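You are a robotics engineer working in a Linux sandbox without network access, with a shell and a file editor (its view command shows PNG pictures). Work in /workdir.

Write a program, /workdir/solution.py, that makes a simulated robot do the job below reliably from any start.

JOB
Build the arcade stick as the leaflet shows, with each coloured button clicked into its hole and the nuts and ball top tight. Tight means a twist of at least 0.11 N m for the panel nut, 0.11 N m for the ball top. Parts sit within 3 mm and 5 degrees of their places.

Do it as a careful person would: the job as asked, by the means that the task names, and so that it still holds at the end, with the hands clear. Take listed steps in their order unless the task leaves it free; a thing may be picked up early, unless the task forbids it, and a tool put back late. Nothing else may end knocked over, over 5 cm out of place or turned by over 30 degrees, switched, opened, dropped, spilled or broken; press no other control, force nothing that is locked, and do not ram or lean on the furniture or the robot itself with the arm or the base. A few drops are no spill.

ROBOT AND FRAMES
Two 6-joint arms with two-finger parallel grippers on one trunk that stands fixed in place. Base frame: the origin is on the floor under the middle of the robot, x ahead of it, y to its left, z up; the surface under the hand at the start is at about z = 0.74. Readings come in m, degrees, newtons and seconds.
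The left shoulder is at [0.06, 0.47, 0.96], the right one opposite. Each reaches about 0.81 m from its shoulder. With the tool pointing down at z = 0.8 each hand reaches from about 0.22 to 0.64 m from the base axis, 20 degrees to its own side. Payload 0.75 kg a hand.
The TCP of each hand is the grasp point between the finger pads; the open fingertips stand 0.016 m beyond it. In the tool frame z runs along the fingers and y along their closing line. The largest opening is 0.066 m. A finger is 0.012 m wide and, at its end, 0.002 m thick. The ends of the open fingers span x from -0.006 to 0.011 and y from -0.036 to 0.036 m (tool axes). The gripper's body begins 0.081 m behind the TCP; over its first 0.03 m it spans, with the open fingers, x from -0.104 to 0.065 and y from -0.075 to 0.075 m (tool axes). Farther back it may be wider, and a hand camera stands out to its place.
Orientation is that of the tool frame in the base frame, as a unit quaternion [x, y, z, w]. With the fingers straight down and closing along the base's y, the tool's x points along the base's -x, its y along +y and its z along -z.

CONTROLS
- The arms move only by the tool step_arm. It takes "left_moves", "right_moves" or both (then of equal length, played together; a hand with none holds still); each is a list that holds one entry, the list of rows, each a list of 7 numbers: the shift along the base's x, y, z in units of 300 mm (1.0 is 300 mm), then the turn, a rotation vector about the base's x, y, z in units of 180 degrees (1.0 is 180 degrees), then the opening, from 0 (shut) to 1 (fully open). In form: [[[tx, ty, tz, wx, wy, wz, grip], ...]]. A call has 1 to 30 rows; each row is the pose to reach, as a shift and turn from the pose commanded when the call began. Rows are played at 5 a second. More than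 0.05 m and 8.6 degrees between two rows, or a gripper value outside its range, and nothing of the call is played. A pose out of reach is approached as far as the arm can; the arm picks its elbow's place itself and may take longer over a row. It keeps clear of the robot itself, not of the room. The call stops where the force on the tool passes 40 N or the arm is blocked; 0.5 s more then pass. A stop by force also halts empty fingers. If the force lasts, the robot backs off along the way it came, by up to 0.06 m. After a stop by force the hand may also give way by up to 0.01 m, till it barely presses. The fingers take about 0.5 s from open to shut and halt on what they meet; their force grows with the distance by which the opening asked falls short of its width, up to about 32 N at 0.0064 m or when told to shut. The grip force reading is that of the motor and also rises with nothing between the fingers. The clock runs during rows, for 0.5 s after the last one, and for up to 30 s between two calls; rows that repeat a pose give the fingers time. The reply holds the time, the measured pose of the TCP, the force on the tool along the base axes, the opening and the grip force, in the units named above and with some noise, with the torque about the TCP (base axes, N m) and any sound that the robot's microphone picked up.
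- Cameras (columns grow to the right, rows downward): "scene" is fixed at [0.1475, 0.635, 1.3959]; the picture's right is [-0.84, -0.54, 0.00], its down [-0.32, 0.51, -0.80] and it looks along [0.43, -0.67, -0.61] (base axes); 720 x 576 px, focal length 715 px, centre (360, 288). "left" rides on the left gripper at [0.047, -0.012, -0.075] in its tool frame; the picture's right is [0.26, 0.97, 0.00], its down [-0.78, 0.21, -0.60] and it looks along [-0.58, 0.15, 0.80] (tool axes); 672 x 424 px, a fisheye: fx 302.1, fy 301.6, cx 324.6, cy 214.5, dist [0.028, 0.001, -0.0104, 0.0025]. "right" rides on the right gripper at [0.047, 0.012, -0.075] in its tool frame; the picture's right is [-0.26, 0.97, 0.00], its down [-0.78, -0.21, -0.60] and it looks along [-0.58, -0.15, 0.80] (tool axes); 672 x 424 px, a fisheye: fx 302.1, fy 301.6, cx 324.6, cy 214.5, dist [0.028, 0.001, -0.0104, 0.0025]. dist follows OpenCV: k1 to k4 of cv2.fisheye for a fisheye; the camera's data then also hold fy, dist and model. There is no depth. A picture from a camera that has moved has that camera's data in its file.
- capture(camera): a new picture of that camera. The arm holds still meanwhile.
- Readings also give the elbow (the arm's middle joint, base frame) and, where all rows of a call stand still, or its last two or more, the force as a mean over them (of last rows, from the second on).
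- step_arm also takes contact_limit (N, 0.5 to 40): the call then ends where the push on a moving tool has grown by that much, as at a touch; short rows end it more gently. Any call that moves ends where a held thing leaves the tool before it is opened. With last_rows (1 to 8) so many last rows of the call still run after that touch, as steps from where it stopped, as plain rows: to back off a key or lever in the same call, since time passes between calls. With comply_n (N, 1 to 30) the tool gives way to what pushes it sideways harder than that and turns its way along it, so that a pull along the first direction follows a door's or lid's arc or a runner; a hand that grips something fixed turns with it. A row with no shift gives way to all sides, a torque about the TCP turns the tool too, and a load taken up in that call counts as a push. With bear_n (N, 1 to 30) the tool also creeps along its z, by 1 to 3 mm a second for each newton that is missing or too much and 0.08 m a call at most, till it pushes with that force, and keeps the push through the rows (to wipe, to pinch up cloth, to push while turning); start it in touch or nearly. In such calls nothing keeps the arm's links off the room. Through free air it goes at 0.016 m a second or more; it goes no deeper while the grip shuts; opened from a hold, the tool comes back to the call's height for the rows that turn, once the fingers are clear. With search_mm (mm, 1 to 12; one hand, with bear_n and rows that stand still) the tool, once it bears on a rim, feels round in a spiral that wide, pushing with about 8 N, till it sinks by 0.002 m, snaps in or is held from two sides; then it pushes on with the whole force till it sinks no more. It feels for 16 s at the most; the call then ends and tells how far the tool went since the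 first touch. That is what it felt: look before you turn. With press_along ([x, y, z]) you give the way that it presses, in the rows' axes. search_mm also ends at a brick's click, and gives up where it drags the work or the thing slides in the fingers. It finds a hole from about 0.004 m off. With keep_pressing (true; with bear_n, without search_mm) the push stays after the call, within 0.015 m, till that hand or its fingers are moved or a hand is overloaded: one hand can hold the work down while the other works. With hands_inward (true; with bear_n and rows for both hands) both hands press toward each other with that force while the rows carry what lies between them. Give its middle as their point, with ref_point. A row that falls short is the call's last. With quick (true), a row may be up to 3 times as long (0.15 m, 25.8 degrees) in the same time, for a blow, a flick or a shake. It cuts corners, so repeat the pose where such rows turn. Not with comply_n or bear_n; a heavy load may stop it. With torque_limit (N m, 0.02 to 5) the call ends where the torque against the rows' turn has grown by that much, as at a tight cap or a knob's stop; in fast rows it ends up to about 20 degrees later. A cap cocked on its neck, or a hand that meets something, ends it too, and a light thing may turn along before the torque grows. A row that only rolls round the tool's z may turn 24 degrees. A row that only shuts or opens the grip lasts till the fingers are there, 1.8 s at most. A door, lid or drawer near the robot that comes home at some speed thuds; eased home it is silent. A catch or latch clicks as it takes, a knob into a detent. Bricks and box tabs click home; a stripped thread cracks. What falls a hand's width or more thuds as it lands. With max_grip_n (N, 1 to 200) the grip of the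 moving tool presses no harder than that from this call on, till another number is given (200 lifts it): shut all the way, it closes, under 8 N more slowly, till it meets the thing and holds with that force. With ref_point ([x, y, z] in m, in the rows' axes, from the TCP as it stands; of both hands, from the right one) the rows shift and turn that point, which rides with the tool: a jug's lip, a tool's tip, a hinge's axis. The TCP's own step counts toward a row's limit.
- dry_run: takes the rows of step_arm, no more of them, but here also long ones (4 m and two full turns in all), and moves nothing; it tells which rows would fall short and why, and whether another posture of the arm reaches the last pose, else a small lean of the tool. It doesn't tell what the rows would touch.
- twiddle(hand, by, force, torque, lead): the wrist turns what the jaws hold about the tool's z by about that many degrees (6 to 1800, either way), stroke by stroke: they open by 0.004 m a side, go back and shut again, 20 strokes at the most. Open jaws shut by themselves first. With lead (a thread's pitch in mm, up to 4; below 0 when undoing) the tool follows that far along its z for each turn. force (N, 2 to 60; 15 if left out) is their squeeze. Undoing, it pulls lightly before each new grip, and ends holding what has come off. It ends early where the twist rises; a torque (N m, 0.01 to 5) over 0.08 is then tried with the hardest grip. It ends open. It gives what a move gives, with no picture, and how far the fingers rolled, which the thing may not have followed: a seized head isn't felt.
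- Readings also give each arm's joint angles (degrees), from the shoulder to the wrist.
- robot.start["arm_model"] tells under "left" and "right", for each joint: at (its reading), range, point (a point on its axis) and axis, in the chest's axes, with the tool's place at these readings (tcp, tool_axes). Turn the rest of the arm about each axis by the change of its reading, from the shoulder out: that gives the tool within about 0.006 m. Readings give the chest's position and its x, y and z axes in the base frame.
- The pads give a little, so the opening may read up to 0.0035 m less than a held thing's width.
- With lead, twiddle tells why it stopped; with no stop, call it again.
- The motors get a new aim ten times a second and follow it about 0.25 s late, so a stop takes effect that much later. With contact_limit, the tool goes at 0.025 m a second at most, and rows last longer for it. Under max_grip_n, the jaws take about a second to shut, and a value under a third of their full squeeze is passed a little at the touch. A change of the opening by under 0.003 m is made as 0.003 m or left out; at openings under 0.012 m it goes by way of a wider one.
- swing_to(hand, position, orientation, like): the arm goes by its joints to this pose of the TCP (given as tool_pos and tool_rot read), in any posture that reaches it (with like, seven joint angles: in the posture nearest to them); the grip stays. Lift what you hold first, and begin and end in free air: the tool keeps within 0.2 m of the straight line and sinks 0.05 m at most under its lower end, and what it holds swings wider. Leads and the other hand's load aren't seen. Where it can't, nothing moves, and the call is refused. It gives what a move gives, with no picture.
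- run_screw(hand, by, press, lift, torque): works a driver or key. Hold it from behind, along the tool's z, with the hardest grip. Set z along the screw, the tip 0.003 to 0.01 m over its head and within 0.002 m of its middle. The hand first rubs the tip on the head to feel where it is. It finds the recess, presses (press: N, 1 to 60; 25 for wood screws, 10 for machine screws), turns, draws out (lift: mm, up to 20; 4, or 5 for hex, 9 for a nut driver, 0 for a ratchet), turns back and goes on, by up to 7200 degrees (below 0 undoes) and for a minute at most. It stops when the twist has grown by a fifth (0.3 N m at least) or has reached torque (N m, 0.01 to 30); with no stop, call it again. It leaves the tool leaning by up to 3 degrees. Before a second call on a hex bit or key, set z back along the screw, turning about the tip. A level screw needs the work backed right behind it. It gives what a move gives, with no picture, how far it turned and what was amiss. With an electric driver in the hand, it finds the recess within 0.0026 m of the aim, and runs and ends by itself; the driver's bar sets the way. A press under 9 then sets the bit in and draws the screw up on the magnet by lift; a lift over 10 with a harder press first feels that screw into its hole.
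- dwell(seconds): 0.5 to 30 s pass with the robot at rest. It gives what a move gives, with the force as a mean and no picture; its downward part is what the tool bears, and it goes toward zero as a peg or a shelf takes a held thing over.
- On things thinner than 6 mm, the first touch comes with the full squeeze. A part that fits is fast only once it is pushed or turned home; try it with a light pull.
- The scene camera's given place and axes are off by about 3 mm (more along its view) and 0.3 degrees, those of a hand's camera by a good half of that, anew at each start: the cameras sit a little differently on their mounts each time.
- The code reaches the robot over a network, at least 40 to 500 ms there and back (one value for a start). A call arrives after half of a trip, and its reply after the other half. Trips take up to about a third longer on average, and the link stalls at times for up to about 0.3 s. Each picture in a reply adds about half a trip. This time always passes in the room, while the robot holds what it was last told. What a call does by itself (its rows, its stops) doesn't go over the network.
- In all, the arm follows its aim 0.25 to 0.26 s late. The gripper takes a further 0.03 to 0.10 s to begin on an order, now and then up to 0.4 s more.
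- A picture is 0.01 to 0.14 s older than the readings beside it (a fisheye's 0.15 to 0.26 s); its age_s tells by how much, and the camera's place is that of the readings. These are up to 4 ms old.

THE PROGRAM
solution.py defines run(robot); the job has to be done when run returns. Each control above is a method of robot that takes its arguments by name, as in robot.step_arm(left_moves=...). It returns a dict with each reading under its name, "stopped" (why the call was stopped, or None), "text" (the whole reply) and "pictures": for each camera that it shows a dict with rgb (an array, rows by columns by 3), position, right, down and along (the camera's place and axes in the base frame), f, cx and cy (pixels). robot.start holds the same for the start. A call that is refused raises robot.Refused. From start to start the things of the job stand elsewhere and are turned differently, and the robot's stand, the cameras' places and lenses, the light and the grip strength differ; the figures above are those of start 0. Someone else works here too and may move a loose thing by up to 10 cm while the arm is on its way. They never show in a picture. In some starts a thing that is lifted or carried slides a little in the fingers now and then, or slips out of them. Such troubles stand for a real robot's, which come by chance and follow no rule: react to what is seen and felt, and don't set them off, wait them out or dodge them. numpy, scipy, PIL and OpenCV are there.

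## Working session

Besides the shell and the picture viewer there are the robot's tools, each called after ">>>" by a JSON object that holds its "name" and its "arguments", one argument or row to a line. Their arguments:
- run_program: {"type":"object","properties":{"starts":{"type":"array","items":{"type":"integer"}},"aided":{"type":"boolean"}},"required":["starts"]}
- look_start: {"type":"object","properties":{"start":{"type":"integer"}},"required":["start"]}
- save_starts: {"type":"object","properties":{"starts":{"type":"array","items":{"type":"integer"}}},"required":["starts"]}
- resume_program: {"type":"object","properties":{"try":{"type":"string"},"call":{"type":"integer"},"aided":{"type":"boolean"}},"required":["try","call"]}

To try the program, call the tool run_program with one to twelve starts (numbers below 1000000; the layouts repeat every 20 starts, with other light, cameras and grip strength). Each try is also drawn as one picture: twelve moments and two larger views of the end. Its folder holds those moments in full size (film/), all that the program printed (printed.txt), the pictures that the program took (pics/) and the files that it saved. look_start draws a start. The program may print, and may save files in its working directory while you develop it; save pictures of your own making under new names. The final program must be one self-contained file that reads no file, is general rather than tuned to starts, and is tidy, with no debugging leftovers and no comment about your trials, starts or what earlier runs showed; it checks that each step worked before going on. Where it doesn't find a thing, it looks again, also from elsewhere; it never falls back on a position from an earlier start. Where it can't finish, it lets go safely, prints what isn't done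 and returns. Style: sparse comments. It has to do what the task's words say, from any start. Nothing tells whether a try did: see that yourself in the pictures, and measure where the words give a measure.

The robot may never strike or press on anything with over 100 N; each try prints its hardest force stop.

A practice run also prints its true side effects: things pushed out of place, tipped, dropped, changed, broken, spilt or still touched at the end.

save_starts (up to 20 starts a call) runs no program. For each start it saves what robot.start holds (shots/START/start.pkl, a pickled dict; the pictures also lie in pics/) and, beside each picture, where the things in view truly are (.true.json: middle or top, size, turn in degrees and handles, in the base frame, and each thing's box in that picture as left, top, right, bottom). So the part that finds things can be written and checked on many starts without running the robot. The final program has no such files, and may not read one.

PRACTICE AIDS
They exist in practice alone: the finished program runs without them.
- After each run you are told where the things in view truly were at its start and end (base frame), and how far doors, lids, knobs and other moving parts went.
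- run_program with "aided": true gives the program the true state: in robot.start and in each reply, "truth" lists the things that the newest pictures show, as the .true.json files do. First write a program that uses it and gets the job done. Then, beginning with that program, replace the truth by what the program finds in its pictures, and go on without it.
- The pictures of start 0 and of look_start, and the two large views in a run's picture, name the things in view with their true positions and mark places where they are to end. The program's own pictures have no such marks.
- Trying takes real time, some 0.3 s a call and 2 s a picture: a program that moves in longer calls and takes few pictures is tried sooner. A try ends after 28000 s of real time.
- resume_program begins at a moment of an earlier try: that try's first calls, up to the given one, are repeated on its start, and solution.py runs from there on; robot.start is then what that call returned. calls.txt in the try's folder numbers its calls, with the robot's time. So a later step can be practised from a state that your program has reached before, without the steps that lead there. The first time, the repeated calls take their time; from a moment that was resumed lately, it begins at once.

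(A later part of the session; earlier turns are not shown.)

```bash
cd /workdir/dev; cat src/b_arm.py src/f_cell.py src/h_run.py
```

```text
FINGER = np.array([(16, -1.5, 8.3, 0, 2.1), (-15, -13, 15.5, 3, 15.5), (-30, -18.5, 22.5, 4.6, 21),
                   (-42, -25.5, 32.5, 5, 24), (-58, -23.5, 29.5, 5, 25), (-78, -20.5, 25.5, 5, 25)]) * MM
MOUNT = frame((0.047, 0.012, -0.075), rot(EZ * 14.85 * DEG) @ rot(EY * -36.63 * DEG) @ rot(EZ * 90 * DEG))
LIMITS = np.array([(-100, 150), (-90, 67.5), (24, 160), (-160, 160), (12, 121), (-171, 171)]) * DEG
OPEN = 0.066


def finger_corners(width, side):
    return np.array([[(x, side * (y + width / 2), z) for x in (x0, x1) for y in (y0, y1)] for z, x0, x1, y0, y1 in FINGER])


def finger_shape(width):
    shape, w = Shape(), width / MM / 2
    for s in (1, -1):
        shape.line((5.25, s * w, 16), (-0.15, s * w, 16), 2.0)
        shape.line((8.65, s * (w + 2.9), 14.1), (14.55, s * (w + 15.5), -15))
        shape.line((-2.05, s * (w + 0.15), 14.2), (-18.05, s * (w + 4.6), -30))
    return shape


def tool_turn(way, lean, roll=0.0):
    """Tool axes for fingers that lean from straight down toward the heading; with no roll the camera is under them."""
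    return rot(EZ * way) @ rot(EY * (np.pi - lean)) @ rot(EZ * roll)


class Arm:
    """One arm: its kinematics, what pictures have taught about its errors, and moves that allow for its friction."""

    PRIOR = np.r_[np.array([1.0, 1.0, 1.0, 2.5, 2.5, 2.5]) * DEG, 7 * MM, 7 * MM, 4 * MM, [0.4 * DEG] * 2, [1 * MM] * 3, [0.2 * DEG] * 3]
    LOCAL = spread(0.6, 0.15)
    # What one push on the case may add to the variance of its place, and so to that of every pose found from it.
    CREEP = spread((0.7, 0.7, 0), (0, 0, 0.15))
    # A moving joint trails its aim by the sag, and by the band against its way.
    SAG = np.array([0, -1.3, -0.35, 0, -0.15, 0]) * DEG
    BAND = np.array([0.17, 0.92, 0.36, 0.1, 0.12, 0.13]) * DEG
    TRIM = np.repeat([7 * MM, 1.5 * DEG], 3)
    EXTRA = np.array([0.05, 0.6, 0.15, 0.2, 0.2, 0.2]) * DEG

    def __init__(self, robot, name):
        self.robot, self.name = robot, name
        self.side = 1 if name == 'right' else -1
        self.signs = np.array([self.side, 1, 1, self.side, 1, self.side])
        model = robot.start['arm_model'][name]
        shoulder, elbow, wrist = (np.array(model['point'][k]) for k in (1, 3, 5))
        self.shoulder = shoulder + np.round(robot.start['chest position'], 3)
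        self.links = norm(elbow - shoulder), norm(wrist - elbow), norm(model['tcp'] - wrist)
        out = level(self.side * model['at'][0] * DEG)
        self.crook = np.arctan2((elbow - shoulder) @ out, (elbow - shoulder)[2]) - model['at'][1] * DEG
        mirror = np.diag([1.0, self.side, 1, 1])
        self.mount = mirror @ MOUNT @ np.diag([self.side, 1.0, 1, 1])
        self.offsets, self.seen, self.creep, self.shunned = np.zeros(6), [], 0.0, []
        self.solve()
        self.sag, self.band = self.SAG.copy(), self.BAND.copy()
        self.opening, self.held, self.grip, self.grasp, self.heard = OPEN, None, None, None, ''
        self.trim, self.trims, self.trimmed_at = np.zeros(6), 0, np.zeros(6)
        self.read(robot.start)
        self.aim, self.adrift = self.forward(self.q)[0], False

    def forward(self, q):
        """Tool pose and Jacobian."""
        yaw = rot(EZ * q[0])
        fore = yaw @ rot(EY * (q[1] + q[2]))
        elbow = self.shoulder + self.links[0] * yaw @ (np.sin(q[1] + self.crook), 0, np.cos(q[1] + self.crook))
        wrist = elbow + self.links[1] * fore[:, 2]
        hand = fore @ rot(EZ * q[3]) @ rot(EY * q[4])
        tcp = wrist + self.links[2] * hand[:, 2]
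        axes = np.array([EZ, yaw[:, 1], yaw[:, 1], fore[:, 2], hand[:, 1], hand[:, 2]])
        places = np.array([self.shoulder, self.shoulder, elbow, wrist, wrist, wrist])
        return frame(tcp, hand @ rot(EZ * q[5])), np.vstack([np.cross(axes, tcp - places).T, axes.T])

    def inverse(self, T):
        a, b, c = self.links
        w = T[:3, 3] - c * T[:3, 2] - self.shoulder
        d = min(norm(w), a + b - 1e-5)
        upper = angle(w, EZ) - np.arccos(np.clip((a * a + d * d - b * b) / (2 * a * d), -1, 1))
        fore = upper + np.pi - np.arccos(np.clip((a * a + b * b - d * d) / (2 * a * b), -1, 1))
        R = (rot(EZ * heading(w)) @ rot(EY * fore)).T @ T[:3, :3]
        return np.array([heading(w), upper - self.crook, fore - upper + self.crook, np.arctan2(R[1, 2], R[0, 2]),
                         np.arccos(np.clip(R[2, 2], -1, 1)), np.arctan2(R[2, 1], -R[2, 0])])

    def room(self, T):
        """How far the joints stay from their limits."""
        q = self.inverse(shifted(T, -self.theta[6:9])) - self.offsets
        return np.minimum(q - LIMITS[:, 0], LIMITS[:, 1] - q).min()

    def reaches(self, T):
        if self.room(T) < -3 * DEG:
            raise Trouble(f'the {self.name} hand does not reach that far')

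    def basis(self, q):
        """The modelled pose, and how each of the arm's unknown errors would move it."""
        T, J = self.forward(q + self.offsets)
        tips = [np.r_[np.cross(e, T[:3, 3] - self.shoulder), e] for e in (EX, EY)]
        return T, np.c_[J, np.eye(6)[:, :3], np.transpose(tips), np.kron(np.eye(2), T[:3, :3])]

    def nearness(self, q):
        return np.array([np.exp(-0.5 * (norm(q - s[0]) / 0.3) ** 2) for s in self.seen])

    def solve(self):
        """Gaussian regression of the tool poses seen in pictures on the joint readings."""
        n = len(self.seen)
        self.theta, self.alpha, self.creeps = np.zeros(len(self.PRIOR)), np.zeros((n, 6)), np.array([s[3] for s in self.seen])
        for _ in range(2 if n else 0):
            poses, F = zip(*[self.basis(q) for q, *_ in self.seen])
            self.F = np.vstack(F)
            mean = np.r_[-self.offsets, self.theta[6:] * 0]
            y = np.concatenate([gap(s[1], T) for s, T in zip(self.seen, poses)]) - self.F @ mean
            K = (self.F * self.PRIOR ** 2) @ self.F.T + np.kron([self.nearness(s[0]) for s in self.seen], self.LOCAL)
            K += np.kron(np.minimum.outer(self.creeps, self.creeps), self.CREEP)
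            for i, s in enumerate(self.seen):
                K[6 * i:6 * i + 6, 6 * i:6 * i + 6] += s[2] + spread(0.15, 0.03) * min(n - i, 6)
            self.gain = np.linalg.inv(K)
            self.alpha = (self.gain @ y).reshape(n, 6)
            self.theta = mean + self.PRIOR ** 2 * (self.F.T @ self.alpha.ravel())
            self.offsets = self.offsets + self.theta[:6]
            self.theta[:6] = 0

    def learn(self, pose, cov):
        self.seen = [s for s in self.seen if norm(s[0] - self.q) > 0.03 or np.trace(s[2]) < 0.3 * np.trace(cov)]
        self.seen.append((self.q.copy(), pose, cov, self.creep))
        if len(self.seen) > 60:
            self.seen.pop(int(np.argmax([self.nearness(s[0]).sum() for s in self.seen[:-12]])))
        self.solve()
        odd = [a @ np.linalg.solve(self.gain[6 * i:6 * i + 6, 6 * i:6 * i + 6], a) for i, a in enumerate(self.alpha)]
        if len(odd) > 4 and max(odd[:-1]) > max(30, odd[-1]):
            note('odd', np.argmax(odd[:-1]), max(odd[:-1]))
            self.seen.pop(int(np.argmax(odd[:-1])))
            self.solve()

    def unlearn(self):
        """Drops what was learnt since the case was first pushed."""
        self.seen, self.creep = [s for s in self.seen if not s[3]], 0.0
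        self.solve()

    def error(self, q):
        T, F = self.basis(q)
        return T, F @ self.theta + self.LOCAL @ (self.nearness(q) @ self.alpha) + self.CREEP @ (self.creeps @ self.alpha)

    def doubt(self):
        F = self.basis(self.q)[1]
        cov = (F * self.PRIOR ** 2) @ F.T + self.LOCAL + self.creep * self.CREEP
        if self.seen:
            k = (F * self.PRIOR ** 2) @ self.F.T + np.kron(self.nearness(self.q), self.LOCAL) + np.kron(self.creeps, self.CREEP)
            cov = cov - k @ self.gain @ k.T
        return cov + spread(0.4, 0.1)

    @property
    def pose(self):
        return moved(*self.error(self.q))

    @property
    def at(self):
        return self.pose[:3, 3]

    def joints(self, T):
        """The readings at which the tool truly stands at T."""
        q = self.inverse(T) - self.offsets
        for _ in range(2):
            q = self.inverse(moved(T, -self.error(q)[1])) - self.offsets
        return q

    def read(self, reply):
        self.reply = reply
        name = self.name
        q = np.delete(reply[name + '_joint angles'], 2) * self.signs * DEG
        told = frame(reply[name + '_tool_pos'], Rotation.from_quat(reply[name + '_tool_rot']).as_matrix())
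        T, J = self.forward(q)
        weight = np.linalg.inv(spread(0.05, 0.05))
        self.q = q + np.linalg.solve(J.T @ weight @ J + np.eye(6) / (0.035 * DEG) ** 2, J.T @ weight @ gap(told, T))
        self.width = reply[name + '_gripper_width']
        self.force = np.array(reply.get(name + '_mean force', reply[name + '_wrist_force']))
        self.torque = np.array(reply[name + '_ft_torque'])
        if self.held:
            self.held.pose = self.pose @ self.grasp

    def send(self, aims, width=None, **options):
        """Plays the commanded poses, adding rows where a step is too long."""
        rows, last = [], self.aim
        self.opening = self.opening if width is None else width
        for T in aims:
            d = gap(T, last)
            n = int(max(norm(d[:3]) / 0.047, norm(d[3:]) / (8.3 * DEG))) + 1
            rows += [moved(last, d * k / n) for k in range(1, n + 1)]
            last = T
        while rows:
            part, rows = rows[:30], rows[30:]
            moves = [[*(gap(T, self.aim) / np.repeat([0.3, np.pi], 3)).tolist(), float(np.clip(self.opening / OPEN, 0, 1))] for T in part]
            try:
                reply = self.robot.step_arm(**{self.name + '_moves': [moves]}, **options)
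            except self.robot.Refused as refusal:
                raise Trouble(f'the {self.name} hand may not go there: {refusal}') from None
            self.aim = part[-1]
            self.read(reply)
            self.heard += reply.get('heard') or ''
            if reply['stopped'] or 'out of reach' in reply['text']:
                self.aim, self.adrift = self.drive(self.q, 0), True
                if reply['stopped'] and 'torque_limit' in options:
                    return
                self.shunned.append(self.inverse(aims[-1]))
                raise Trouble(f"the {self.name} hand did not get through: {reply['stopped'] or 'out of reach'}")

    def drive(self, q, way):
        """The command that brings the joints to q when they come the given ways."""
        return self.forward(q + (self.sag + self.band * way) * self.burden(q))[0]

    def burden(self, q):
        """The shoulder's sag and band grow with the lever of the arm's weight."""
        lever = 0.53 * np.sin(q[1] + self.crook) + 0.32 * np.sin(q[1] + q[2]) + 0.15 * np.sin(q[1] + q[2] + q[4] * np.cos(q[3]))
        return np.array([1, (0.1 + lever) / 0.9, 1, 1, 1, 1])

    def follow(self, path, width=None, rest=True, free=True, wait=False, **options):
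        """Leads the joints along a path at the edge of their friction bands; at rest they are left in the middle."""
        aims, way = [self.aim] * 2 * wait, np.zeros(6)
        for q, last in zip(path, [self.q] + list(path)):
            way = np.clip(way + (q - last) / (0.02 * DEG), -1, 1)
            aims.append(self.drive(q, way))
        far = np.abs(path[-1] - self.q) > 1.5 * DEG
        self.send(aims + aims[-1:] * 2 + [self.drive(path[-1], 0)] * rest, width, **options)
        if free:
            miss = far * np.clip(path[-1] - self.q, -0.5 * DEG, 0.5 * DEG)
            self.sag += 0.15 * miss
            self.band = np.maximum(self.band + 0.1 * miss * way, 0.5 * self.BAND)

    def settle(self, T, within=0.4 * MM, points=((0, 0, 0),), tries=5):
        """Comes down to T again and again along one short way, trimmed by the misses, till the points on the tool are there."""
        self.reaches(T)
        q = self.joints(T)
        lead = 5 * MM * EZ + 1.5 * MM * level(q[0] + np.pi / 2)
        way = np.sign(q - self.joints(shifted(T, lead)))
        if norm(q - self.trimmed_at) > 0.08:
            self.trim, self.trims = np.zeros(6), 0
        self.trimmed_at = q
        for k in range(tries):
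            aim = moved(self.drive(q, way), self.trim)
            back = self.forward(self.inverse(shifted(aim, lead)) - way * (2 * self.band * self.burden(q) + self.EXTRA))[0]
            self.send([back, back] + [shifted(aim, lead * s) for s in (1, 0.6, 0.25, 0, 0)])
            miss, off = gap(T, self.pose), apply(T, points) - apply(self.pose, points)
            note('settle', k, mmdeg(miss), off.mean(0) * 1e3)
            if norm(miss[:3]) > 12 * MM:
                break
            self.trims += 1
            self.trim = np.clip(self.trim + miss * max(0.3, 1 / self.trims), -self.TRIM, self.TRIM)
            if norm(off[:, :2], axis=1).max() < within and abs(miss[2]) < 1.5 * MM and norm(miss[3:]) < 1 * DEG:
                return True
        return False

    def nudged(self, d, pivot=None):
        """The command that moves the tool by d from where the last one took it, its joints going on the ways they came."""
        return self.forward(self.inverse(self.aim) + self.joints(moved(self.pose, d, pivot)) - self.joints(self.pose))[0]

    def sink(self, z, give=3 * MM, step=4 * MM):
        """Lowers a settled tool to the height z, or till it lags by `give`; tells how far above z it stays."""
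        lag = 0
        while self.at[2] - z > 0.5 * MM and lag < give:
            before = self.at[2]
            drop = np.clip(before - z, MM, step)
            self.send([self.nudged(np.r_[-drop * s * EZ, 0, 0, 0]) for s in (0.5, 1, 1)])
            lag = 0.85 * lag + drop - (before - self.at[2])
            note('sink', self.at * 1e3, 'lag %.1f' % (lag * 1e3), self.force)
        return self.at[2] - z

    def line(self, T, speed, start=None):
        start = self.pose if start is None else start
        d = gap(T, start)
        n = int(max(norm(d[:3]) / speed / 0.2, norm(d[3:]) / (6 * DEG))) + 1
        ease = [k / n for k in range(1, n)] + ([1 - 0.3 / n] if n > 1 else []) + [1]
        return [self.joints(moved(start, d * s)) for s in ease]

    def move(self, T, speed=0.1, **options):
        self.follow(self.line(T, speed), **options)

    def arc(self, T, start):
        """A path by the joints; for free air."""
        start = self.joints(start)
        d = self.joints(T) - start
        n = int(max(np.abs(d * (2.5, 2.5, 1.5, 1, 1, 1)).max() / (7 * DEG), 1)) + 1
        return [start + d * (0.5 * s + 0.25 - 0.25 * np.cos(np.pi * s)) for s in np.arange(1, n + 1) / n]

    def within_reach(self, T):
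        """T, drawn toward the shoulder as far as the elbow needs."""
        wrist = T[:3, 3] - self.links[2] * T[:3, 2] - self.shoulder
        return shifted(T, -unit(wrist * (1, 1, 0)) * max(0, norm(wrist) - 0.588) * 1.05)

    def jaws(self, width, force=None, rows=2):
        self.send([self.aim] * rows, width, **({'max_grip_n': force} if force else {}))

    def take_over(self, T):
< truncated lines 290-321 >
...v(moved(np.eye(4), fit.d, pivot)) @ self.mount
        return fit


SMALL = ('button', 'nut', 'sleeve', 'washer', 'ball')
NEEDED = collections.Counter(['joystick', 'board', 'panel', 'sleeve', 'washer', 'ball'] + ['nut'] * 4 + [f'{c} button' for c in COLOURS])
NESTS = {'board': (-150, 90, 760), 'panel': (-35, 238, 763.5), 'washer': (-167, -165, 760)}
# Where the hands look for parts: the hand's side, a place in the kit, and the hand's lean and twist.
STATIONS = [(-1, -60, 230, 15, 0), (-1, -220, 90, 10, 0), (-1, -220, -10, 10, 0), (-1, -170, -80, 35, 0),
            (1, -200, 40, 30, 0), (1, -220, -30, 0, 0), (1, -150, -120, 25, -45), (1, -190, -170, 0, 0), (1, -80, -120, 0, 0),
            (1, -80, -250, 0, 0), (1, -140, -230, 30, 50), (1, -190, -320, 0, 0), (1, -140, -370, 25, -30), (1, -80, -380, 0, 0),
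            (1, -40, -350, 25, 30), (1, 50, -370, 0, 0), (1, 40, -230, 0, 0), (1, 10, -280, 30, -40)]
OUTSKIRTS = [(1, x, -490, lean, 0) for x in (-190, -50, 90) for lean in (0, 25)] + [(s, x, -60 * s, 0, 0) for s in (1, -1) for x in (-30, 60)] + \
            [(-1, x, y, lean, 0) for x, y in ((-200, 200), (-170, 330), (-20, 330), (40, 200)) for lean in (0, 25)]


class Cell:
    """The two arms, and what is known of the things before them."""

    def __init__(self, robot):
        self.robot = robot
        self.arms = self.left, self.right = Arm(robot, 'left'), Arm(robot, 'right')
        self.case, self.bench = Thing('case', case_shape(), frame()), Thing('bench', bench_shape(), frame())
        self.room, self.tray = Thing('room', room_shape(), frame()), Thing('tray', tray_shape(), frame())
        self.body = Thing('body', body_shape(), frame(robot.start['chest position']))
        self.parts, self.barred, self.scene, self.lost_at = [], [], None, None

    def place(self, x, y, z):
        """A point given in mm of the kit."""
        return apply(self.bench.pose, np.array([x, y, z]) * MM)

    def obstacles(self, but=None):
        return [self.case, self.bench, self.room, self.body] + [part for part in self.parts if part is not but]

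    @staticmethod
    def home(arm):
        """Beside the bench, and out of the scene camera's way."""
        way = (10 if arm.name == 'right' else 60) * DEG
        return frame(arm.shoulder + 0.3 * level(way), tool_turn(way, 0))

    def lowest(self, arm, T):
        points = hand_points(arm.width, arm.side)[0]
        if arm.held:
            points = np.vstack([points, apply(arm.grasp, arm.held.shape.skin)])
        return apply(T, points)[:, 2].min()

    def travel(self, arm, T, width=None):
        """Goes to T over everything on the bench, with the other arm out of the way."""
        arm.reaches(T)
        self.park([other for other in self.arms if other is not arm])
        self.fly(arm, T, width)

    def park(self, arms):
        for arm in arms:
            if norm(arm.at - self.home(arm)[:3, 3]) > 0.04:
                self.fly(arm, self.home(arm))

    def fly(self, arm, T, width=None):
        tops = [apply(p.pose, p.shape.skin)[:, 2].max() for p in self.parts if p is not arm.held]
        clear, start = max([0.84] + tops) + 0.022, arm.pose
        for extra in (0, 0.02, 0.05, 0.08):
            up, over = (arm.within_reach(shifted(P, max(0, clear + extra - self.lowest(arm, P)) * EZ)) for P in (start, T))
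            arc = arm.arc(over, up)
            poses = [moved(*arm.error(q)) for q in arc]
            if min(self.lowest(arm, P) for P in poses) > clear - 0.004 and clearance(arm, poses, OPEN, [self.room, self.body]) > 0:
                break
        arm.follow(arm.line(up, 0.12), rest=False)
        if arm.adrift:
            arm.take_over(arm.aim)
        arm.follow(arc + arm.line(T, 0.1, over), width)

    def marks(self, at):
        """The things by which a camera near this place finds its pose. A case that has been pushed counts alone."""
        near = self.left.creep and norm((at - self.case.at)[:2]) < 0.15
        return [self.case] + [p for p in self.parts if p.fitted and p.kind == 'panel'] + [self.bench] * (not near)

    def look(self, arm, free=True, pushed=False):
        """Takes a picture and finds from the kit in it where the hand truly is; the arm learns from it if it hangs free.

        Just after the hand has pushed on the case, a big miss is taken as a slide of the case."""
        view, marks = arm.view(), self.marks(arm.at)
        cov = 2 * arm.doubt() + spread(1.5, 0.35) + pushed * spread((3, 3, 0), (0, 0, 1))
        fit = align([view], marks, cov, [self.body] + [p for p in self.parts if p not in marks], arm.at, 6)
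        view.sure = bool(fit and fit.share > 0.47 and fit.matched > 35)
        view.maps.clear()
        note('look', arm, view, fit)
        if view.sure and not free:
            view.pose = inv(moved(np.eye(4), fit.d, fit.pivot)) @ view.pose
        elif view.sure and pushed and norm(fit.d[:2]) > 1.2 * MM:
            self.shift_stick(fit.d, fit.pivot)
        elif view.sure:
            arm.learn(inv(moved(np.eye(4), fit.unbiased, fit.pivot)) @ view.tool,
                      np.linalg.inv(0.4 * fit.info + np.linalg.inv(spread(30, 10))))
            arm.read(arm.reply)
            view.tool, view.pose = arm.pose, arm.pose @ arm.mount
        return view

    def glance(self, arm, target, distance, lean, roll, twist):
        """A view of the target in a list, which is empty if the hand cannot look there."""
        T = viewpoint(arm, target, distance, lean, roll, twist, self.obstacles())
        if T is not None:
            with contextlib.suppress(Trouble):
                self.travel(arm, T, OPEN)
                return [self.look(arm)]
        return []

    def inspect(self, target, distance):
        """Views of the target from several sides."""
        arm = min(self.arms, key=lambda a: norm(a.shoulder - target) - 0.05 * (norm(a.at - target) < 0.2))
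        return sum((self.glance(arm, target, distance, *angles) for angles in ((30, 0, -45), (0, 180, 0), (30, 0, 45))), [])

    def shift_stick(self, d, pivot):
        """Notes that the case has slid, with all that is in it or on it."""
        aboard = [p for p in self.parts if (np.abs(apply(inv(self.case.pose), p.at)[:2]) < (0.078, 0.118)).all()]
        for thing in {self.case, *aboard} - {arm.held for arm in self.arms}:
            thing.pose = moved(thing.pose, d * PLANAR, pivot)
        for arm in self.arms:
            arm.creep += 1
        note('slid', mmdeg(d * PLANAR), mmdeg(gap(self.case.pose, self.bench.pose)))

    def spot_case(self, view):
        """The case's pose in the scene's picture, sought first where it was; None if it does not show clearly."""
        stick = [t.put(inv(self.case.pose) @ t.pose) for t in [self.case] + [p for p in self.parts if p.fitted]]
        pose, loose = self.case.pose, [p for p in self.parts if not p.fitted]
        for k in range(4):
            if k == 2:
                pose = locate(view, stick, self.case.at + grid((-0.06, 0.06), (-0.06, 0.06), [0]))
            fit = pose is not None and align([view], [t.put(pose @ t.pose) for t in stick], spread((5, 5, 0.2), (0.05, 0.05, 2.5)),
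                                             loose, apply(pose, RIM * EZ))
            note('scene', view, fit)
            if fit:
                pose = moved(pose, fit.d * PLANAR, fit.pivot)
                if fit.share > 0.45:
                    return pose
        return None

    def overview(self):
        """The scene camera's view, in a list. The first one finds the camera by the kit; later ones find the case if it was pushed."""
        self.park(self.arms)
        view = scene_view(self.robot.capture(camera='scene')['pictures']['scene'])
        if self.scene is None:
            fit = align([view], [self.case, self.bench], spread(5, 0.3), self.parts, self.place(0, 0, 770))
            if not fit or fit.share < 0.3:
                return []
            self.scene = inv(moved(np.eye(4), fit.d, fit.pivot)) @ view.pose
        view.pose = self.scene
        pose = self.spot_case(view)
        if pose is not None and norm(gap(pose, self.case.pose) * (1, 1, 0, 0, 0, 0.12)) > 1.5 * MM:
            for arm in self.arms:
                arm.unlearn()
            self.shift_stick(gap(pose, self.case.pose), self.case.at)
        return [view]

    def prepare(self):
        """Finds the kit, and teaches each arm where its camera sits and how far off its readings are."""
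        kit, centres = [self.case, self.bench], grid((0.42, 0.58), (-0.16, 0, 0.16), [0])
        pose = locate(scene_view(self.robot.start['pictures']['scene']), kit, centres)
        for arm in self.arms:
            arm.take_over(self.home(arm))
        if pose is None:
            pose = locate(scene_view(self.robot.capture(camera='scene')['pictures']['scene']), kit, centres)
        if pose is None:
            raise Trouble('the case is not in sight')
        self.case.pose = self.bench.pose = self.room.pose = self.tray.pose = pose
        for arm in self.arms:
            self.travel(arm, viewpoint(arm, self.place(-90, -160 * arm.side, 750), 0.24, 10, 0, 0, self.obstacles()))
            shots = []
            for width in (0.025, 0.06):
                arm.jaws(width)
                shots.append((arm.picture(), arm.width))
            note('mount', arm.find_mount(shots).share)
            for y, *angles in ((-50, 0.24, 10, 0, 0), (-30, 0.19, 30, 150, 0), (-110, 0.2, 0, -70, 0), (0, 0.2, 35, 0, 0), (-90, 0.19, 0, 60, 0)):
                self.glance(arm, self.place(0, y * arm.side, 790), *angles)

    def refit(self, part, views, cov, least=0.3):
        """Corrects the part's pose from the pictures; False if it is not seen there."""
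        fit = align(views, [part], cov, self.obstacles(part), part.middle)
        note('refit', part, views, fit)
        if not fit or fit.share < least:
            return False
        part.pose = moved(part.pose, fit.d, fit.pivot)
        return True

    def forget(self, part):
        self.parts.remove(part)
        self.lost_at = part.middle

    def lacks(self, name):
        return sum(part.name == name for part in self.parts) < NEEDED[name]

    def missing(self, kinds=SHAPES):
        return [kind for kind in kinds if any(name.endswith(kind) and self.lacks(name) for name in NEEDED)]

    def accept(self, part, least, checked=False):
        if not part or not self.lacks(part.name) or any(norm(part.middle - place) < 0.01 for place in self.barred):
            return False
        plain = part.kind == 'ball' or part.kind in ('sleeve', 'nut') and part.tilt > 45 * DEG
        if part.share < least + 0.07 * plain or any(overlap(part, p) or p.hides(part.middle[None], part.middle + EZ, 0) for p in self.parts):
            return False
        if part.tilt < 5 * DEG:
            part.pose = moved(part.pose, np.r_[0, 0, 0, np.cross(part.axis, EZ)], part.middle)
        part.fitted, part.checked = False, checked
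        self.parts.append(part)
        note('found', part)
        return True

    def clumps(self, views, tried=()):
        """Places where something unknown shows, the clearest first."""
        xs, ys = np.arange(-300, 170, 3), np.arange(-560, 420, 3)
        area = apply(self.bench.pose, grid(xs, ys, [0]) * MM).reshape(len(xs), len(ys), 3)
        for place in blobs(views, self.obstacles() + [self.tray], area):
            if min(t.distance(place[None])[0] for t in self.obstacles()) > 0 and all(norm(place - p) > 8 * MM for p in tried):
                yield place

    def identify(self, views):
        """Adds the missing parts that stand plainly in the views, then takes a close look at what else shows."""
        for part in [p for p in self.parts if not p.fitted]:
            shown = best_views(views, part.middle, part.size, self.obstacles(part))
            again = polish(part, shown, self.obstacles(part), spread(2, 2))
            if len(shown) > 2 and (not again or again.share < 0.3):
                self.forget(part)
                note('gone', part)
        for kind in self.missing(NESTS):
            part = Thing(kind, SHAPES[kind], frame(self.place(*NESTS[kind]), self.bench.pose[:3, :3]))
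            self.accept(polish(part, best_views(views, part.middle, part.size, self.obstacles()), self.obstacles(), spread(2, 1)), 0.4)
        doubtful = self.gather(views)
        for group in (('panel',), ('board',), ('joystick',), SMALL):
            places, tried = itertools.islice(self.clumps(views), 10 * bool(self.missing(group))), []
            guesses = [recognise(self.missing(group), place, views, self.obstacles(), group is SMALL) for place in places]
            for guess in sorted(filter(None, guesses + doubtful * (group is SMALL)), key=lambda p: -p.share):
                new = all(t.distance(guess.middle[None])[0] > 0 for t in self.obstacles() + tried)
                if new and len(tried) < 6 and self.missing(group) and (self.lacks(guess.name) or guess.tilt > 20 * DEG):
                    tried.append(guess)
                    views = views + self.inspect(guess.middle, 0.17 if group is SMALL else 0.21)
                    if self.accept(recognise(self.missing(group), guess.middle, views, self.obstacles(), True), 0.42, True):
                        self.gather(views)

    def gather(self, views):
        """Adds the small parts that stand upright, each of which makes its neighbours show better; returns the near misses."""
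        tried, doubtful = [], []
        for _ in range(3):
            for place in itertools.islice(self.clumps(views, tried), 20 * bool(self.missing(SMALL))):
                tried.append(place)
                guess = recognise(self.missing(SMALL), place, views, self.obstacles(), False)
                if guess and not self.accept(guess, 0.53) and guess.share > 0.35:
                    doubtful.append(guess)
        return doubtful

    def search(self, name=None, near=None):
        """Looks for the named part, first around a place, or for all parts; then farther and farther afield."""
        nearest = STATIONS + OUTSKIRTS
        if near is not None:
            nearest = sorted(nearest, key=lambda s: norm(self.place(*s[1:3], 760) - near))[:6]
        views = []
        for stations in [sorted(nearest)] * (near is not None) + [STATIONS, OUTSKIRTS]:
            for side, x, y, lean, twist in stations:
                views += self.glance(self.arms[side > 0], self.place(x, y, 760), 0.24, lean, 0, twist)
            self.identify(views + self.overview())
            if not (self.lacks(name) if name else self.missing()):
                return


def run(robot):
    job = Job(robot)
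    try:
        job.prepare()
        job.search()
        job.build()
    except (Trouble, robot.Refused) as trouble:
        print(trouble)
    for arm in job.arms:
        with contextlib.suppress(Trouble):
            job.park([arm])
    left = [slot.name for slot in job.slots if not slot.done]
    print('Not done: ' + ', '.join(left) if left else 'The arcade stick is built.')
```

```bash
cd /workdir/dev; cat src/c_kit.py src/d_plan.py
```

```text
TABLE, MAT, RIM = 0.740, 0.750, 0.800
STUDS = [(x, y) for y in (-104, 104) for x in (-64, 64)]
HOLES = [(u, v - 38 * near) for near in (0, 1) for u, v in ((-14, 20), (20, 32), (56, 32), (92, 26))]
COLOURS = ['blue', 'red', 'yellow', 'white', 'white', 'yellow', 'blue', 'red']
TRAY_HOLES = [(x, y) for y in (-182, -236, -290) for x in (-41, 11, 63) if (x, y) != (-41, -290)]
POCKET = (2, 70)
POSTS = [(-48, 8), (-48, -68)]


def case_shape():
    s = Shape()
    x, y, wall, top, floor = 77.9, 117.9, 3.8, 800, 758
    s.outline((-x, x), (-y, y), top, 13)
    quarter = [(x - wall, 92.1), (52.1, 92.1), (52.1, y - wall)]
    inner = [(a * p[0], b * p[1]) for a, b in ((1, 1), (-1, 1), (-1, -1), (1, -1)) for p in quarter[::a * b]]
    s.loop(inner, top)
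    s.loop(inner, floor)
    for a in (1, -1):
        s.solid((a * x, a * (x - wall)), (13 - y, y - 13), (750, top))
        s.solid((13 - x, x - 13), (a * y, a * (y - wall)), (750, top))
        s.solid((POCKET[0] + a * 22.6, POCKET[0] + a * 25.5), (POCKET[1] - 25.5, POCKET[1] + 25.5), (floor, 772))
        s.solid((POCKET[0] - 25.5, POCKET[0] + 25.5), (POCKET[1] + a * 22.6, POCKET[1] + a * 25.5), (floor, 772))
        s.line((-78.5, a * 30.2, 772), (-78.5, a * 30.2, 785.2), 0.7)
        s.line((-78.5, -30.2, 778.6 + a * 6.6), (-78.5, 30.2, 778.6 + a * 6.6), 0.7)
        for b in (1, -1):
            s.solid((a * 52.1, a * (x - wall)), (b * 92.1, b * (y - wall)), (750, top))
            s.line((a * 52.1, b * 92.1, floor), (a * 52.1, b * 92.1, top), 0.4)
            s.drum(13, (750, top), (a * (x - 13), b * (y - 13)), (0, 0), 0)
    s.solid((wall - x, x - wall), (wall - y, y - wall), (750, floor))
    for half, z in itertools.product((22.6, 25.5), (floor, 772)):
        s.outline((POCKET[0] - half, POCKET[0] + half), (POCKET[1] - half, POCKET[1] + half), z, 0, 0.8)
    for at in STUDS:
        s.drum(2.8, (top, 809.3), at, (0, 0), 0.5)
        s.circle((*at, 810), 2.1, 0.5)
    for at in POSTS:
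        s.drum(3.9, (floor, 764), at, (0.6, 0.6), 0.6)
    return s


def bench_shape():
    s = Shape()
    s.outline((-204.5, 94.5), (-329.6, 329.6), 749.7)
    s.solid((-204.5, 94.5), (-329.6, 329.6), (740, 749.7))
    s.outline((-62.1, 84.2), (-311.3, -159), 755, 0, 0.7)
    s.solid((-62.1, 84.2), (-311.3, -159), (750, 755))
    return s


def tray_shape():
    s = Shape()
    s.solid((-62.1, 84.2), (-311.3, -159), (750, 755))
    for at in TRAY_HOLES:
        s.circle((*at, 755), 10.5)
    return s


def room_shape():
    """The table, the leaflet's easel and the nests, as far as the hands must mind them."""
    s = Shape()
    s.solid((-260, 500), (-700, 700), (700, 740))
    s.solid((-150, 200), (350, 600), (740, 800))
    for k in range(4):
        s.solid((108 + 22 * k, 400), (-275, 275), (740, 800 + 60 * k))
    for x, y in itertools.product((-171, -129), (65, 115)):
        s.solid((x - 4, x + 4), (y - 3, y + 3), (750, 764))
    s.drum(10, (750, 760), (-167, -165))
    for at in ((-163, -100), (-163, -235)):
        s.drum(3, (750, 762), at)
    return s


def body_shape():
    """The robot's platform and the arms' columns, from its chest, with the margin that the hands must keep."""
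    s = Shape()
    s.solid((-400, 176), (-600, 600), (-205, -98))
    for y in (-470, 470):
        s.drum(85, (-110, 290), (60, y), (0, 0), 0)
    return s


def panel_shape():
    s = Shape()
    s.outline((-118, 118), (-78, 78), 3, 13.5)
    s.outline((-118, 118), (-78, 78), 0, 13.5, 0.4)
    s.solid((-118, 118), (-65, 65), (0, 3))
    s.solid((-105, 105), (-78, 78), (0, 3))
    for at in HOLES:
        s.circle((*at, 3), 14.9)
    s.circle((-70, 2, 3), 10.8)
    for x, y in STUDS:
        s.circle((y, x, 3), 3.4)
        s.drum(13.5, (0, 3), (y, x), (0, 0), 0)
    return s


def board_shape():
    s = Shape()
    s.outline((-20, 20), (-45, 45), 1.6, 1)
    s.solid((-20, 20), (-45, 45), (0, 1.6))
    for k in (1, -1):
        s.circle((0, k * 38, 1.6), 2.05)
        s.box((k * 11.4, k * 18.6), (-16, 28), (1.6, 8.9))
    s.box((6, 18), (-42, -26), (1.6, 11.7))
    s.box((-5, 5), (3, 13), (1.6, 2.6), 0.5)
    return s


def joystick_shape():
    s = Shape()
    s.box((-35, 35), (-27, 27), (38.4, 40))
    s.box((-21.2, 21.2), (-21.2, 21.2), (3.4, 38.4))
    s.box((-21.8, 21.8), (-21.8, 21.8), (0, 3.4))
    s.drum(8.2, (40, 43), rims=(0.5, 1))
    s.drum(4.5, (43, 78.7), rims=(0, 0.6))
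    s.drum(3, (80.2, 87.3), rims=(0.4, 0.4))
    s.circle((0, 0, 88), 2.4, 0.6)
    return s


def button_shape():
    s = Shape()
    s.drum(9.9, (0.4, 5.7), rims=(0.7, 0), weight=0.7)
    s.circle((0, 0, 5.35), 9.9)
    s.drum(13, (5.7, 7.8), rims=(0.4, 0), weight=0)
    s.drum(14.55, (7.8, 24.2), rims=(0.6, 0))
    s.drum(16.5, (24.2, 26), rims=(0, 0), weight=0)
    s.circle((0, 0, 25), 16.65)
    s.drum(12.1, (26, 29.5), rims=(0.5, 0.4), weight=0.5)
    return s


def nut_shape():
    s = Shape()
    s.drum(9, (0, 2), rims=(0, 0), weight=0)
    s.drum(10.9, (2, 11.8), rims=(0.4, 0), weight=0.4)
    s.circle((0, 0, 12.3), 10.2)
    return s


def ring_shape(outer, inner, height):
    s = Shape()
    s.drum(outer, (0, height), rims=(height > 3, 1))
    s.circle((0, 0, height), inner, 0.6)
    return s


def ball_shape():
    s = Shape()
    s.balls.append((np.array([0, 0, 15.5]) * MM, 17.5 * MM))
    return s


SHAPES = {'joystick': joystick_shape(), 'board': board_shape(), 'panel': panel_shape(), 'nut': nut_shape(),
          'button': button_shape(), 'sleeve': ring_shape(6.2, 4.7, 35.5), 'washer': ring_shape(18.9, 7, 1.6), 'ball': ball_shape()}


PAD = np.array([3, 0, 12]) * MM
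# Round parts: the width between the pads, and the height on the axis at which they grip.
PINCH = {'joystick': (9, 62), 'nut': (22, 9.5), 'button': (33, 25), 'sleeve': (13, 28), 'washer': (38, 1), 'ball': (35, 15.5)}
# The same for fingers that come from the side or from below.
WAIST = {'joystick': (9, 66), 'nut': (22, 6.5), 'button': (29, 12.5), 'sleeve': (13, 18), 'ball': (35, 15.5)}


def hand_points(width, side):
    """Points on the gripper, and the room that each should keep."""
    z = np.array([16, 13, 10, 6, 2, -3, -9, -15, -22, -30, -42, -58, -78]) * MM
    x0, x1, y0, y1 = (np.interp(-z, -FINGER[:, 0], FINGER[:, k]) for k in (1, 2, 3, 4))
    fingers = np.vstack([np.c_[x, s * (y + width / 2), z] for x in (x0, (x0 + x1) / 2, x1) for y in (y0, y1) for s in (1, -1)])
    ring = np.array([level(a) for a in np.arange(8) * np.pi / 4])
    body = np.vstack([list(itertools.product((-22, 0, 22), range(-72, 73, 12), (-80,))),
                      list(itertools.product((-22, 22), (-75, 75), (-100,))),
                      list(itertools.product((-122, -100, -75, -48), (-25, 0, 25), (-88, -130))),
                      (53, 14 * side, -83) + 14 * np.vstack([ring, 0.7 * (ring + EZ), EZ]),
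                      *[35 * ring - h * EZ for h in (110, 140, 170)]]) * MM
    return np.vstack([fingers, body]), np.r_[np.zeros(len(fingers)), np.full(len(body), 4 * MM)]


def clearance(arm, poses, width, things):
    P, room = hand_points(width, arm.side)
    P, room = np.vstack([apply(T, P) for T in poses]), np.tile(room, len(poses))
    least = 1.0
    for thing in things:
        Q = apply(inv(thing.pose), P)
        near = ((Q > thing.shape.bounds[0] - 0.012) & (Q < thing.shape.bounds[1] + 0.012)).all(1)
        if near.any():
            least = min(least, (thing.shape.distance(Q[near]) - room[near]).min())
    return least


class Grip:
    """The tool's pose in a part's frame, the part's width between the pads, and the openings before and after."""

    def __init__(self, point, R, width, cost=0.0, opening=None):
        self.pose, self.width, self.cost = frame(np.array(point) * MM - R @ PAD, R), width * MM, cost
        self.open, self.loose = np.array([opening or width + 9, opening or width + 4.5]) * MM


def web_grip(a, b, way, lean, roll, depth):
    """Fingers that reach so deep into two holes of the panel. Their edges bear on the rims; slanted ones lever the panel out."""
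    ahead, R = level(heading(b - a) + way), tool_turn(heading(b - a) + way, lean, roll)
    corners = np.array([(FINGER[row, side], 0, FINGER[row, 0]) - PAD for row, side in ((1, 1), (0, 1), (0, 2), (1, 2))]) @ R.T / MM
    outline = np.linspace(corners[:-1], corners[1:], 200).reshape(-1, 3)
    height = 3 - depth - corners[:, 2].min()
    ends = outline[np.abs(outline[:, 2] + height - 1.5) < 1.5] @ ahead
    half = min(np.ptp(ends) / 2, 14)
    lever = half / 15 * np.tan(max(angle(corners[0] - corners[1], EZ), angle(corners[3] - corners[2], EZ)))
    cost = 0.2 * (norm(b - a) < 40) + 0.2 * (10 - depth) + 16 * max(lever - 0.25, 0) ** 2 if lever < 0.6 else np.inf
    point = np.r_[(a + b) / 2, height] - (ends.min() + half) * ahead
    return Grip(point, R, norm(b - a) - 2 * np.sqrt(15 ** 2 - half ** 2), cost, norm(b - a) - 5)


@functools.cache
def grips(kind, tumbled=False):
    """Groups of grips; those of a group differ only by a symmetry of the part."""
    leans = [*range(0, 61, 5), *range(70, 171 * tumbled, 10)]
    styles = [(lean * DEG, roll) for lean in leans for roll in (0, np.pi) if lean or not roll]
    if kind == 'board':
        spots = [((12, -34, 9.5), 12, 90, 0), ((12, -30.5, 10), 12, 90, 0.5), ((12, -34, 10), 16, 0, 0.3),
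                 ((15, -8, 8), 7.2, 90, 0.2), ((15, 8, 8), 7.2, 90, 0.2)]
        return [[Grip(at, tool_turn((way + flip) * DEG, lean, roll), width, cost)]
                for at, width, way, cost in spots for flip in (0, 180) for lean, roll in styles]
    if kind == 'panel':
        webs = [(np.array(HOLES[a]), np.array(HOLES[b])) for a, b in ((0, 5), (0, 4))]
        return [[web_grip(a, b, way, lean, roll, depth)]
                for a, b in webs for way in (np.pi / 2, -np.pi / 2) for lean, roll in styles if lean < 0.7 for depth in (10, 8, 6)]
    holds = [(*(WAIST.get(kind, PINCH[kind]) if lean > 65 * DEG else PINCH[kind]), lean, roll, 0) for lean, roll in styles]
    holds += [(38, 4.5, 0, 0, 1)] * (kind == 'washer')
    rounds = [[Grip((0, 0, height), tool_turn(way * DEG, lean, roll), width, cost) for way in range(0, 360, 10)]
              for width, height, lean, roll, cost in holds]
    return [group[k::18] for group in rounds for k in range(18)] if kind == 'joystick' else rounds


def strain(arm, T):
    """A cost for how awkward the pose is; infinite where it or the way down to it is out of reach."""
    stretch = norm(T[:3, 3] - arm.links[2] * T[:3, 2] - arm.shoulder)
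    if T[2, 2] > -0.4 or stretch > 0.61:
        return np.inf
    room = min(arm.room(T), arm.room(shifted(T, 0.05 * EZ)))
    if room < 1 * DEG:
        return np.inf
    q = arm.inverse(T)
    limits = 0.6 * np.exp(-room / (8 * DEG)) + np.exp((stretch - 0.595) / 0.012) + 0.03 * q[5] ** 2 + 0.05 * q[3] ** 2
    return angle(T[:3, 2], -EZ) ** 2 + limits + sum(0.5 * np.exp(-(norm(q - s) / 0.25) ** 2) for s in arm.shunned)


def easiest(arm, poses, width, things, limit=np.inf):
    """The cost and index of the easiest pose that keeps clear of the things."""
    costs = np.array([strain(arm, T) for T in poses])
    best = limit, None
    for k in np.argsort(costs):
        if costs[k] >= best[0]:
            break
        room = clearance(arm, [shifted(poses[k], h * EZ) for h in (0, 0.012, 0.03)], width, things)
        cost = costs[k] + 1.5 * np.exp(-room / MM) if room > 0.3 * MM else np.inf
        if cost < best[0]:
            best = cost, k
    return best


def plan(arms, part, goal, things, turning=False):
    """The arm and grip that take the part to the goal most easily, as (cost, arm, grip); None if there is none."""
    options = []
    for arm, group in itertools.product(arms, grips(part.kind, min(part.axis[2], goal[2, 2]) < 0.5)):
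        ends = [[pose @ grip.pose for grip in group] for pose in (part.pose, goal)]
        bound = group[0].cost + min(strain(arm, T) for T in ends[0])
        if bound < np.inf:
            bound += ndimage.maximum_filter1d([strain(arm, T) for T in ends[1]], 1 + 4 * turning, mode='wrap').min()
        if bound < np.inf:
            options.append((bound, arm, group, ends))
    best = None
    for bound, arm, group, (picks, places) in sorted(options, key=lambda o: o[0]):
        if best and bound > best[0]:
            break
        first, k = easiest(arm, picks, group[0].open, things)
        if k is not None:
            cost = max(bound, group[0].cost + first + easiest(arm, places, group[0].loose, things)[0])
            if cost < (best[0] if best else np.inf):
                best = cost, arm, group[k]
    return best


def sweep(arms, part, things):
    """The best stroke about an upright part's axis: the arm, and its grips in clockwise order."""
    width, height = PINCH[part.kind]
    best = 0, None, []
    for arm, lean, roll in itertools.product(arms, range(0, 56, 5), (0, np.pi)):
        runs = [[]]
        for a in range(90, -91, -5):
            grip = Grip((0, 0, height), tool_turn(heading(part.at - arm.shoulder) + a * DEG, lean * DEG, roll), width)
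            T = frame(part.at) @ grip.pose
            easy = min(arm.room(T), arm.room(shifted(T, 0.03 * EZ))) > 3 * DEG and arm.joints(T)[2] > 30 * DEG
            if easy and clearance(arm, [T], grip.open, things) > MM:
                runs[-1].append(grip)
            else:
                runs.append([])
        run = max(runs, key=len)
        merit = np.sqrt(len(run)) * (1 - 0.012 * lean - 0.04 * bool(roll))
        best = max(best, (merit, arm, run), key=lambda b: b[0])
    if len(best[2]) < 3:
        raise Trouble(f'no hand can turn the {part.kind}')
    return best[1:]


def viewpoint(arm, target, distance, lean, roll, twist, things):
    """The reachable pose, nearest to the angles wished for, that shows the target beyond the fingertips; or None."""
    sight = arm.mount[:3, 3] + distance * unit(np.array([-0.26, -0.07 * arm.side, 1]))
    angles = np.array(list(itertools.product(range(0, 66, 5), range(-180, 180, 15), range(-60, 61, 15))))
    wish = (wrap(angles - (lean, roll * arm.side, twist * arm.side), 360) / (12, 60, 40)) ** 2
    for lean, roll, twist in angles[np.argsort(wish.sum(1))] * DEG:
        R = tool_turn(heading(target - arm.shoulder) + twist, lean, roll)
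        T = frame(target - R @ sight, R)
        if arm.room(T) > 4 * DEG and arm.room(shifted(T, 0.02 * EZ)) > DEG and clearance(arm, [T], OPEN, things) > 0.01:
            return T
    return None
```

```bash
cd /workdir/dev; sed -n 285,325p src/b_arm.py; cat t97.py; cat f.sh; cat rl.py; cat dry.py
```

```text
    def jaws(self, width, force=None, rows=2):
        self.send([self.aim] * rows, width, **({'max_grip_n': force} if force else {}))

    def take_over(self, T):
        """An absolute move, after which the commanded pose is known exactly."""
        like = np.insert(self.inverse(T) * self.signs / DEG, 2, 0).tolist()
        self.adrift = False
        with contextlib.suppress(self.robot.Refused):
            self.read(self.robot.swing_to(hand=self.name, position=T[:3, 3].tolist(),
                                          orientation=Rotation.from_matrix(T[:3, :3]).as_quat().tolist(), like=like))
            self.aim = T

    def picture(self):
        return self.robot.capture(camera=self.name)['pictures'][self.name]

    def view(self):
        view = View(self.picture(), self.pose @ self.mount)
        view.tool, view.width = self.pose, self.width
        mask = np.zeros(view.free.shape, np.uint8)
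        for side in (1, -1):
            corners = apply(view.tool, finger_corners(self.width, side))
            for V in np.concatenate([corners[:-1], corners[1:]], 1):
                between = V[:, None, None] + (V[:, None] - V[:, None, None]) * np.linspace(0, 1, 4)[:, None]
                cv2.fillConvexPoly(mask, cv2.convexHull(np.round(view.project(between.reshape(-1, 3))).astype(np.int32)), 1)
        view.free &= cv2.dilate(mask, np.ones((7, 7), np.uint8)) == 0
        return view

    def find_mount(self, shots):
        """Fits the camera's place on the hand to the fingertips in (picture, opening) shots."""
        views = [View(picture, self.mount) for picture, _ in shots]
        sets = [finger_shape(width).edges(EZ) for _, width in shots]
        pivot, cov = self.mount[:3, 3], spread(2.0, 0.15)
        starts, step = guesses(views, sets, pivot, cov, 4)
        fit = max((Fit(views, sets, pivot, cov, d, (6, 4, 3, 2, 2)) for d in starts), key=lambda f: f.merit)
        if fit.share > 0.4:
            self.mount = inv(moved(np.eye(4), fit.d, pivot)) @ self.mount
        return fit
from rl import *
import re,sys
for run,st in [(40,s) for s in (100,102,105,108,114,116,118)]+[(39,s) for s in (101,104,106,109)]:
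    out=[]; tool=None; txt=open(rdir(run,st)+'/out.txt').read()
    n0=int(re.search(r'^(\d+) SLOT ball',txt,re.M).group(1))
    for t,n,kw in log(run,st):
        if n<n0: continue
        if t=='look': v=kw['view']; tool=v['tool']; w=v['width']; case=kw['case']; kit=kw['kit']; hand=kw['hand']
        if t=='refit' and kw['kind']=='ball' and 0.03<w<0.037:
            c=apply(inv(tool),apply(kw['pose'],(0,0,.0155)))-PAD; out.append(hand[0]+str(np.round(c*1e3,1)))
    sh=re.findall(r'shaft (\[[^]]*\])',txt); fin=re.findall(r'sits (\[[^]]*\])',txt)[-1]
    print(run,st,' '.join(out[:9])); print('     ',' '.join(sh),'fin',fin[:22])
#!/bin/bash
# f.sh run start from to [pattern to drop]
awk -v a=${3:-0} -v b=${4:-99999} '$1>=a && $1<=b' /workdir/runs/$(printf %03d $1)_start$2/out.txt | grep -vE "${5:-blob|found}" | sed -E 's/ sd \[[^]]*\]//; s/ +/ /g; s/\[ /[/g; s/ \]/]/g' | cut -c1-${W:-170}
from lib import *
import pickle,glob
from show import tile,gam,save
np.set_printoptions(precision=2,suppress=True,linewidth=220)
def rdir(run,st='*'): return sorted(glob.glob(f'/workdir/runs/{run:03d}_start{st}'))[0]
def log(run,st='*'):
    with open(rdir(run,st)+'/log.pkl','rb') as f:
        while True:
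            try: yield pickle.load(f)
            except (EOFError,pickle.UnpicklingError): return
def mkview(d):
    v=View(dict(rgb=d['rgb'],f=d['focal'][0],fy=d['focal'][1],cx=d['centre'][0],cy=d['centre'][1],dist=d['dist'],model='fisheye' if d['dist'] is not None else None),d['pose'])
    v.free=np.unpackbits(d['free'])[:v.free.size].reshape(v.free.shape).astype(bool); v.tool=d['tool']; v.width=d['width']; return v
def entries(run,st='*',tag=None): return [(t,n,kw) for t,n,kw in log(run,st) if t!='call' and (tag is None or t==tag)]
def mmdeg(d): return np.r_[d[:3]*1e3,d[3:]/DEG]
def zoom(v,X,half,px=320,g=.6,things=(),others=(),up=EZ):
    X=np.array(X,float); d=unit(X-v.eye); ex=unit(np.cross(d,up)); ey=np.cross(d,ex); s=2*half/px; o=X-ex*half-ey*half
    G=o+np.arange(px)[None,:,None]*ex*s+np.arange(px)[:,None,None]*ey*s
    a=gam(cv2.remap(v.rgb,v.project(G).astype(np.float32),None,cv2.INTER_CUBIC),g)
    if things:
        P=seen_edges(v,things,others)[0]; r=P-v.eye; Q=v.eye+r*(((X-v.eye)@d)/(r@d))[:,None]-o
        for u in np.c_[Q@ex,Q@ey]/s:
            if np.abs(u).max()<3000: cv2.circle(a,tuple(np.round(u*16).astype(int)),18,(255,0,255),-1,cv2.LINE_AA,4)
    return a
def overlay(v,things=(),others=(),scale=1,g=.7,mask=False):
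    a=cv2.resize(gam(v.rgb,g),None,fx=scale,fy=scale,interpolation=cv2.INTER_CUBIC)
    if mask:
        m=cv2.resize(v.free.astype(np.uint8),a.shape[1::-1]); a[cv2.morphologyEx(m,cv2.MORPH_GRADIENT,np.ones((2,2),np.uint8))>0]=(0,255,0)
    if things:
        for u in v.project(seen_edges(v,things,others)[0]): cv2.circle(a,tuple(np.round(((u+.5)*scale-.5)*16).astype(int)),14,(255,0,255),-1,cv2.LINE_AA,4)
    return a
def label(a,s): cv2.putText(a,str(s),(3,14),0,0.5,(255,0,255),1); return a
class Fake:
    def __init__(s,st): s.start=pickle.load(open(f'/workdir/shots/{st%20}/start.pkl','rb'))
# planning only: parts are moved by fiat
from rl import *
import sys,time,lib
def load(path,st):
    n,kit,case,arms,parts,slots,lost=pickle.load(open(path,'rb')); c=Dry(Fake(st))
    c.bench.pose=c.room.pose=c.tray.pose=kit; c.case.pose=case
    for a,s in zip(c.arms,arms): vars(a).update(s); a.shunned=[]
    for p in parts: t=Thing(p['kind'],SHAPES[p['kind']],None); vars(t).update(p); c.parts.append(t)
    for s,(k,done,*_) in zip(c.slots,slots): s.part,s.done=None if k is None else c.parts[k],done
    return c
class Dry(Job):
    def K(s,p): return (apply(inv(s.bench.pose),p)*1e3).round().astype(int)
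    def pick(s,part,arm,grip):
        arm.held,arm.grip,arm.grasp,arm.width=part,grip,inv(grip.pose),grip.width; T=part.pose@grip.pose
        s.out.append(f"{part.name[:3]}{s.K(part.middle)[:2]}t{part.tilt/DEG:.0f} {arm.name[0]}{angle(T[:3,2],-EZ)/DEG:.0f}"+(f' w{grip.width*1e3:.1f} c{grip.cost:.2f}' if part.kind=='panel' else '')); return True
    def set_down(s,arm,pose):
        p=arm.held; p.pose=s.spun(arm,pose); arm.held=None
        if p.tilt>45*DEG and p.kind=='button': p.pose=resting(p.put(frame(p.at,rot(EZ*heading(p.axis))@rot(EY*82*DEG))),[s.bench]).pose
    def search(s,*a): pass
    def travel(s,*a): pass
    def look(s,*a): pass
    def overview(s,*a): pass
    def review(s,*a): pass
    def rehearse(s,*a): pass
    def release(s,*a): pass
    def recheck(s,*a): pass
    def recover(s): print(s.out)
    def fill(s,slot):
        slot.tries+=4; s.out=[]; t=time.time()
        if slot.kind in ('panel','board'):
            a=s.left; near=.69 if slot.kind=='board' else .655; way=np.array((-.79,.61,0)); d=min(.053-(s.case.at-s.bench.at)@way,norm((a.shoulder-s.case.at)[:2])-near)
            if d>.012:
                a.grip=None; a.settle=a.jaws=a.move=lambda *x,**k:0; a.sink=lambda *x,**k:1; s.draw_case(a,near)
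                if a.grip: s.out.append('drawn %.0f lean %.0f'%(d*1e3,angle(a.grip.pose[:3,2],-EZ)/DEG)); s.shift_stick(np.r_[d*way,0,0,0],s.case.at)
                else: s.out.append('NOT DRAWN')
        lift=SEATS[slot.kind][0]*MM; goal=s.goal(slot)
        arm=s.fetch(slot,shifted(goal,lift*EZ)); g=shifted(s.spun(arm,shifted(goal,lift*EZ)),-lift*EZ); p=slot.part=arm.held
        if slot.kind in SCREWED: s.out.append(f"turn{len(s.turnable(arm,g,lift))}")
        p.pose=g; arm.held=None
        if slot.kind in SCREWED: a,run=sweep(s.arms,p,s.obstacles(p)); s.out.append(f"sweep {a.name[0]}{angle(run[0].pose[:3,2],-EZ)/DEG:.0f}x{len(run)*5-5}")
        p.fitted=slot.done=True; print('  ',' > '.join(s.out),'%.0fs'%(time.time()-t) if time.time()-t>4 else '',end=';',flush=True)
if __name__=='__main__':
    for run,st in eval(sys.argv[1]):
        c=load(sorted(glob.glob(rdir(run,st)+'/ck_*.pkl'),key=lambda f:int(f.split('_')[-1][:-4]))[0],st); print('\n==',st)
        if st==4:
            for col,at,R in (('yellow',(-19,-366,755),rot(EZ*250*DEG)@rot(EY*82*DEG)),('white',(13,-366,755),np.eye(3))):
                c.parts.append(Thing('button',SHAPES['button'],frame(c.place(*at)-R@(0,0,.015),R),col))
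        if (run,st)==(37,0): c.parts[-1].pose=frame(c.place(62,-233,750))
        c.build()
```

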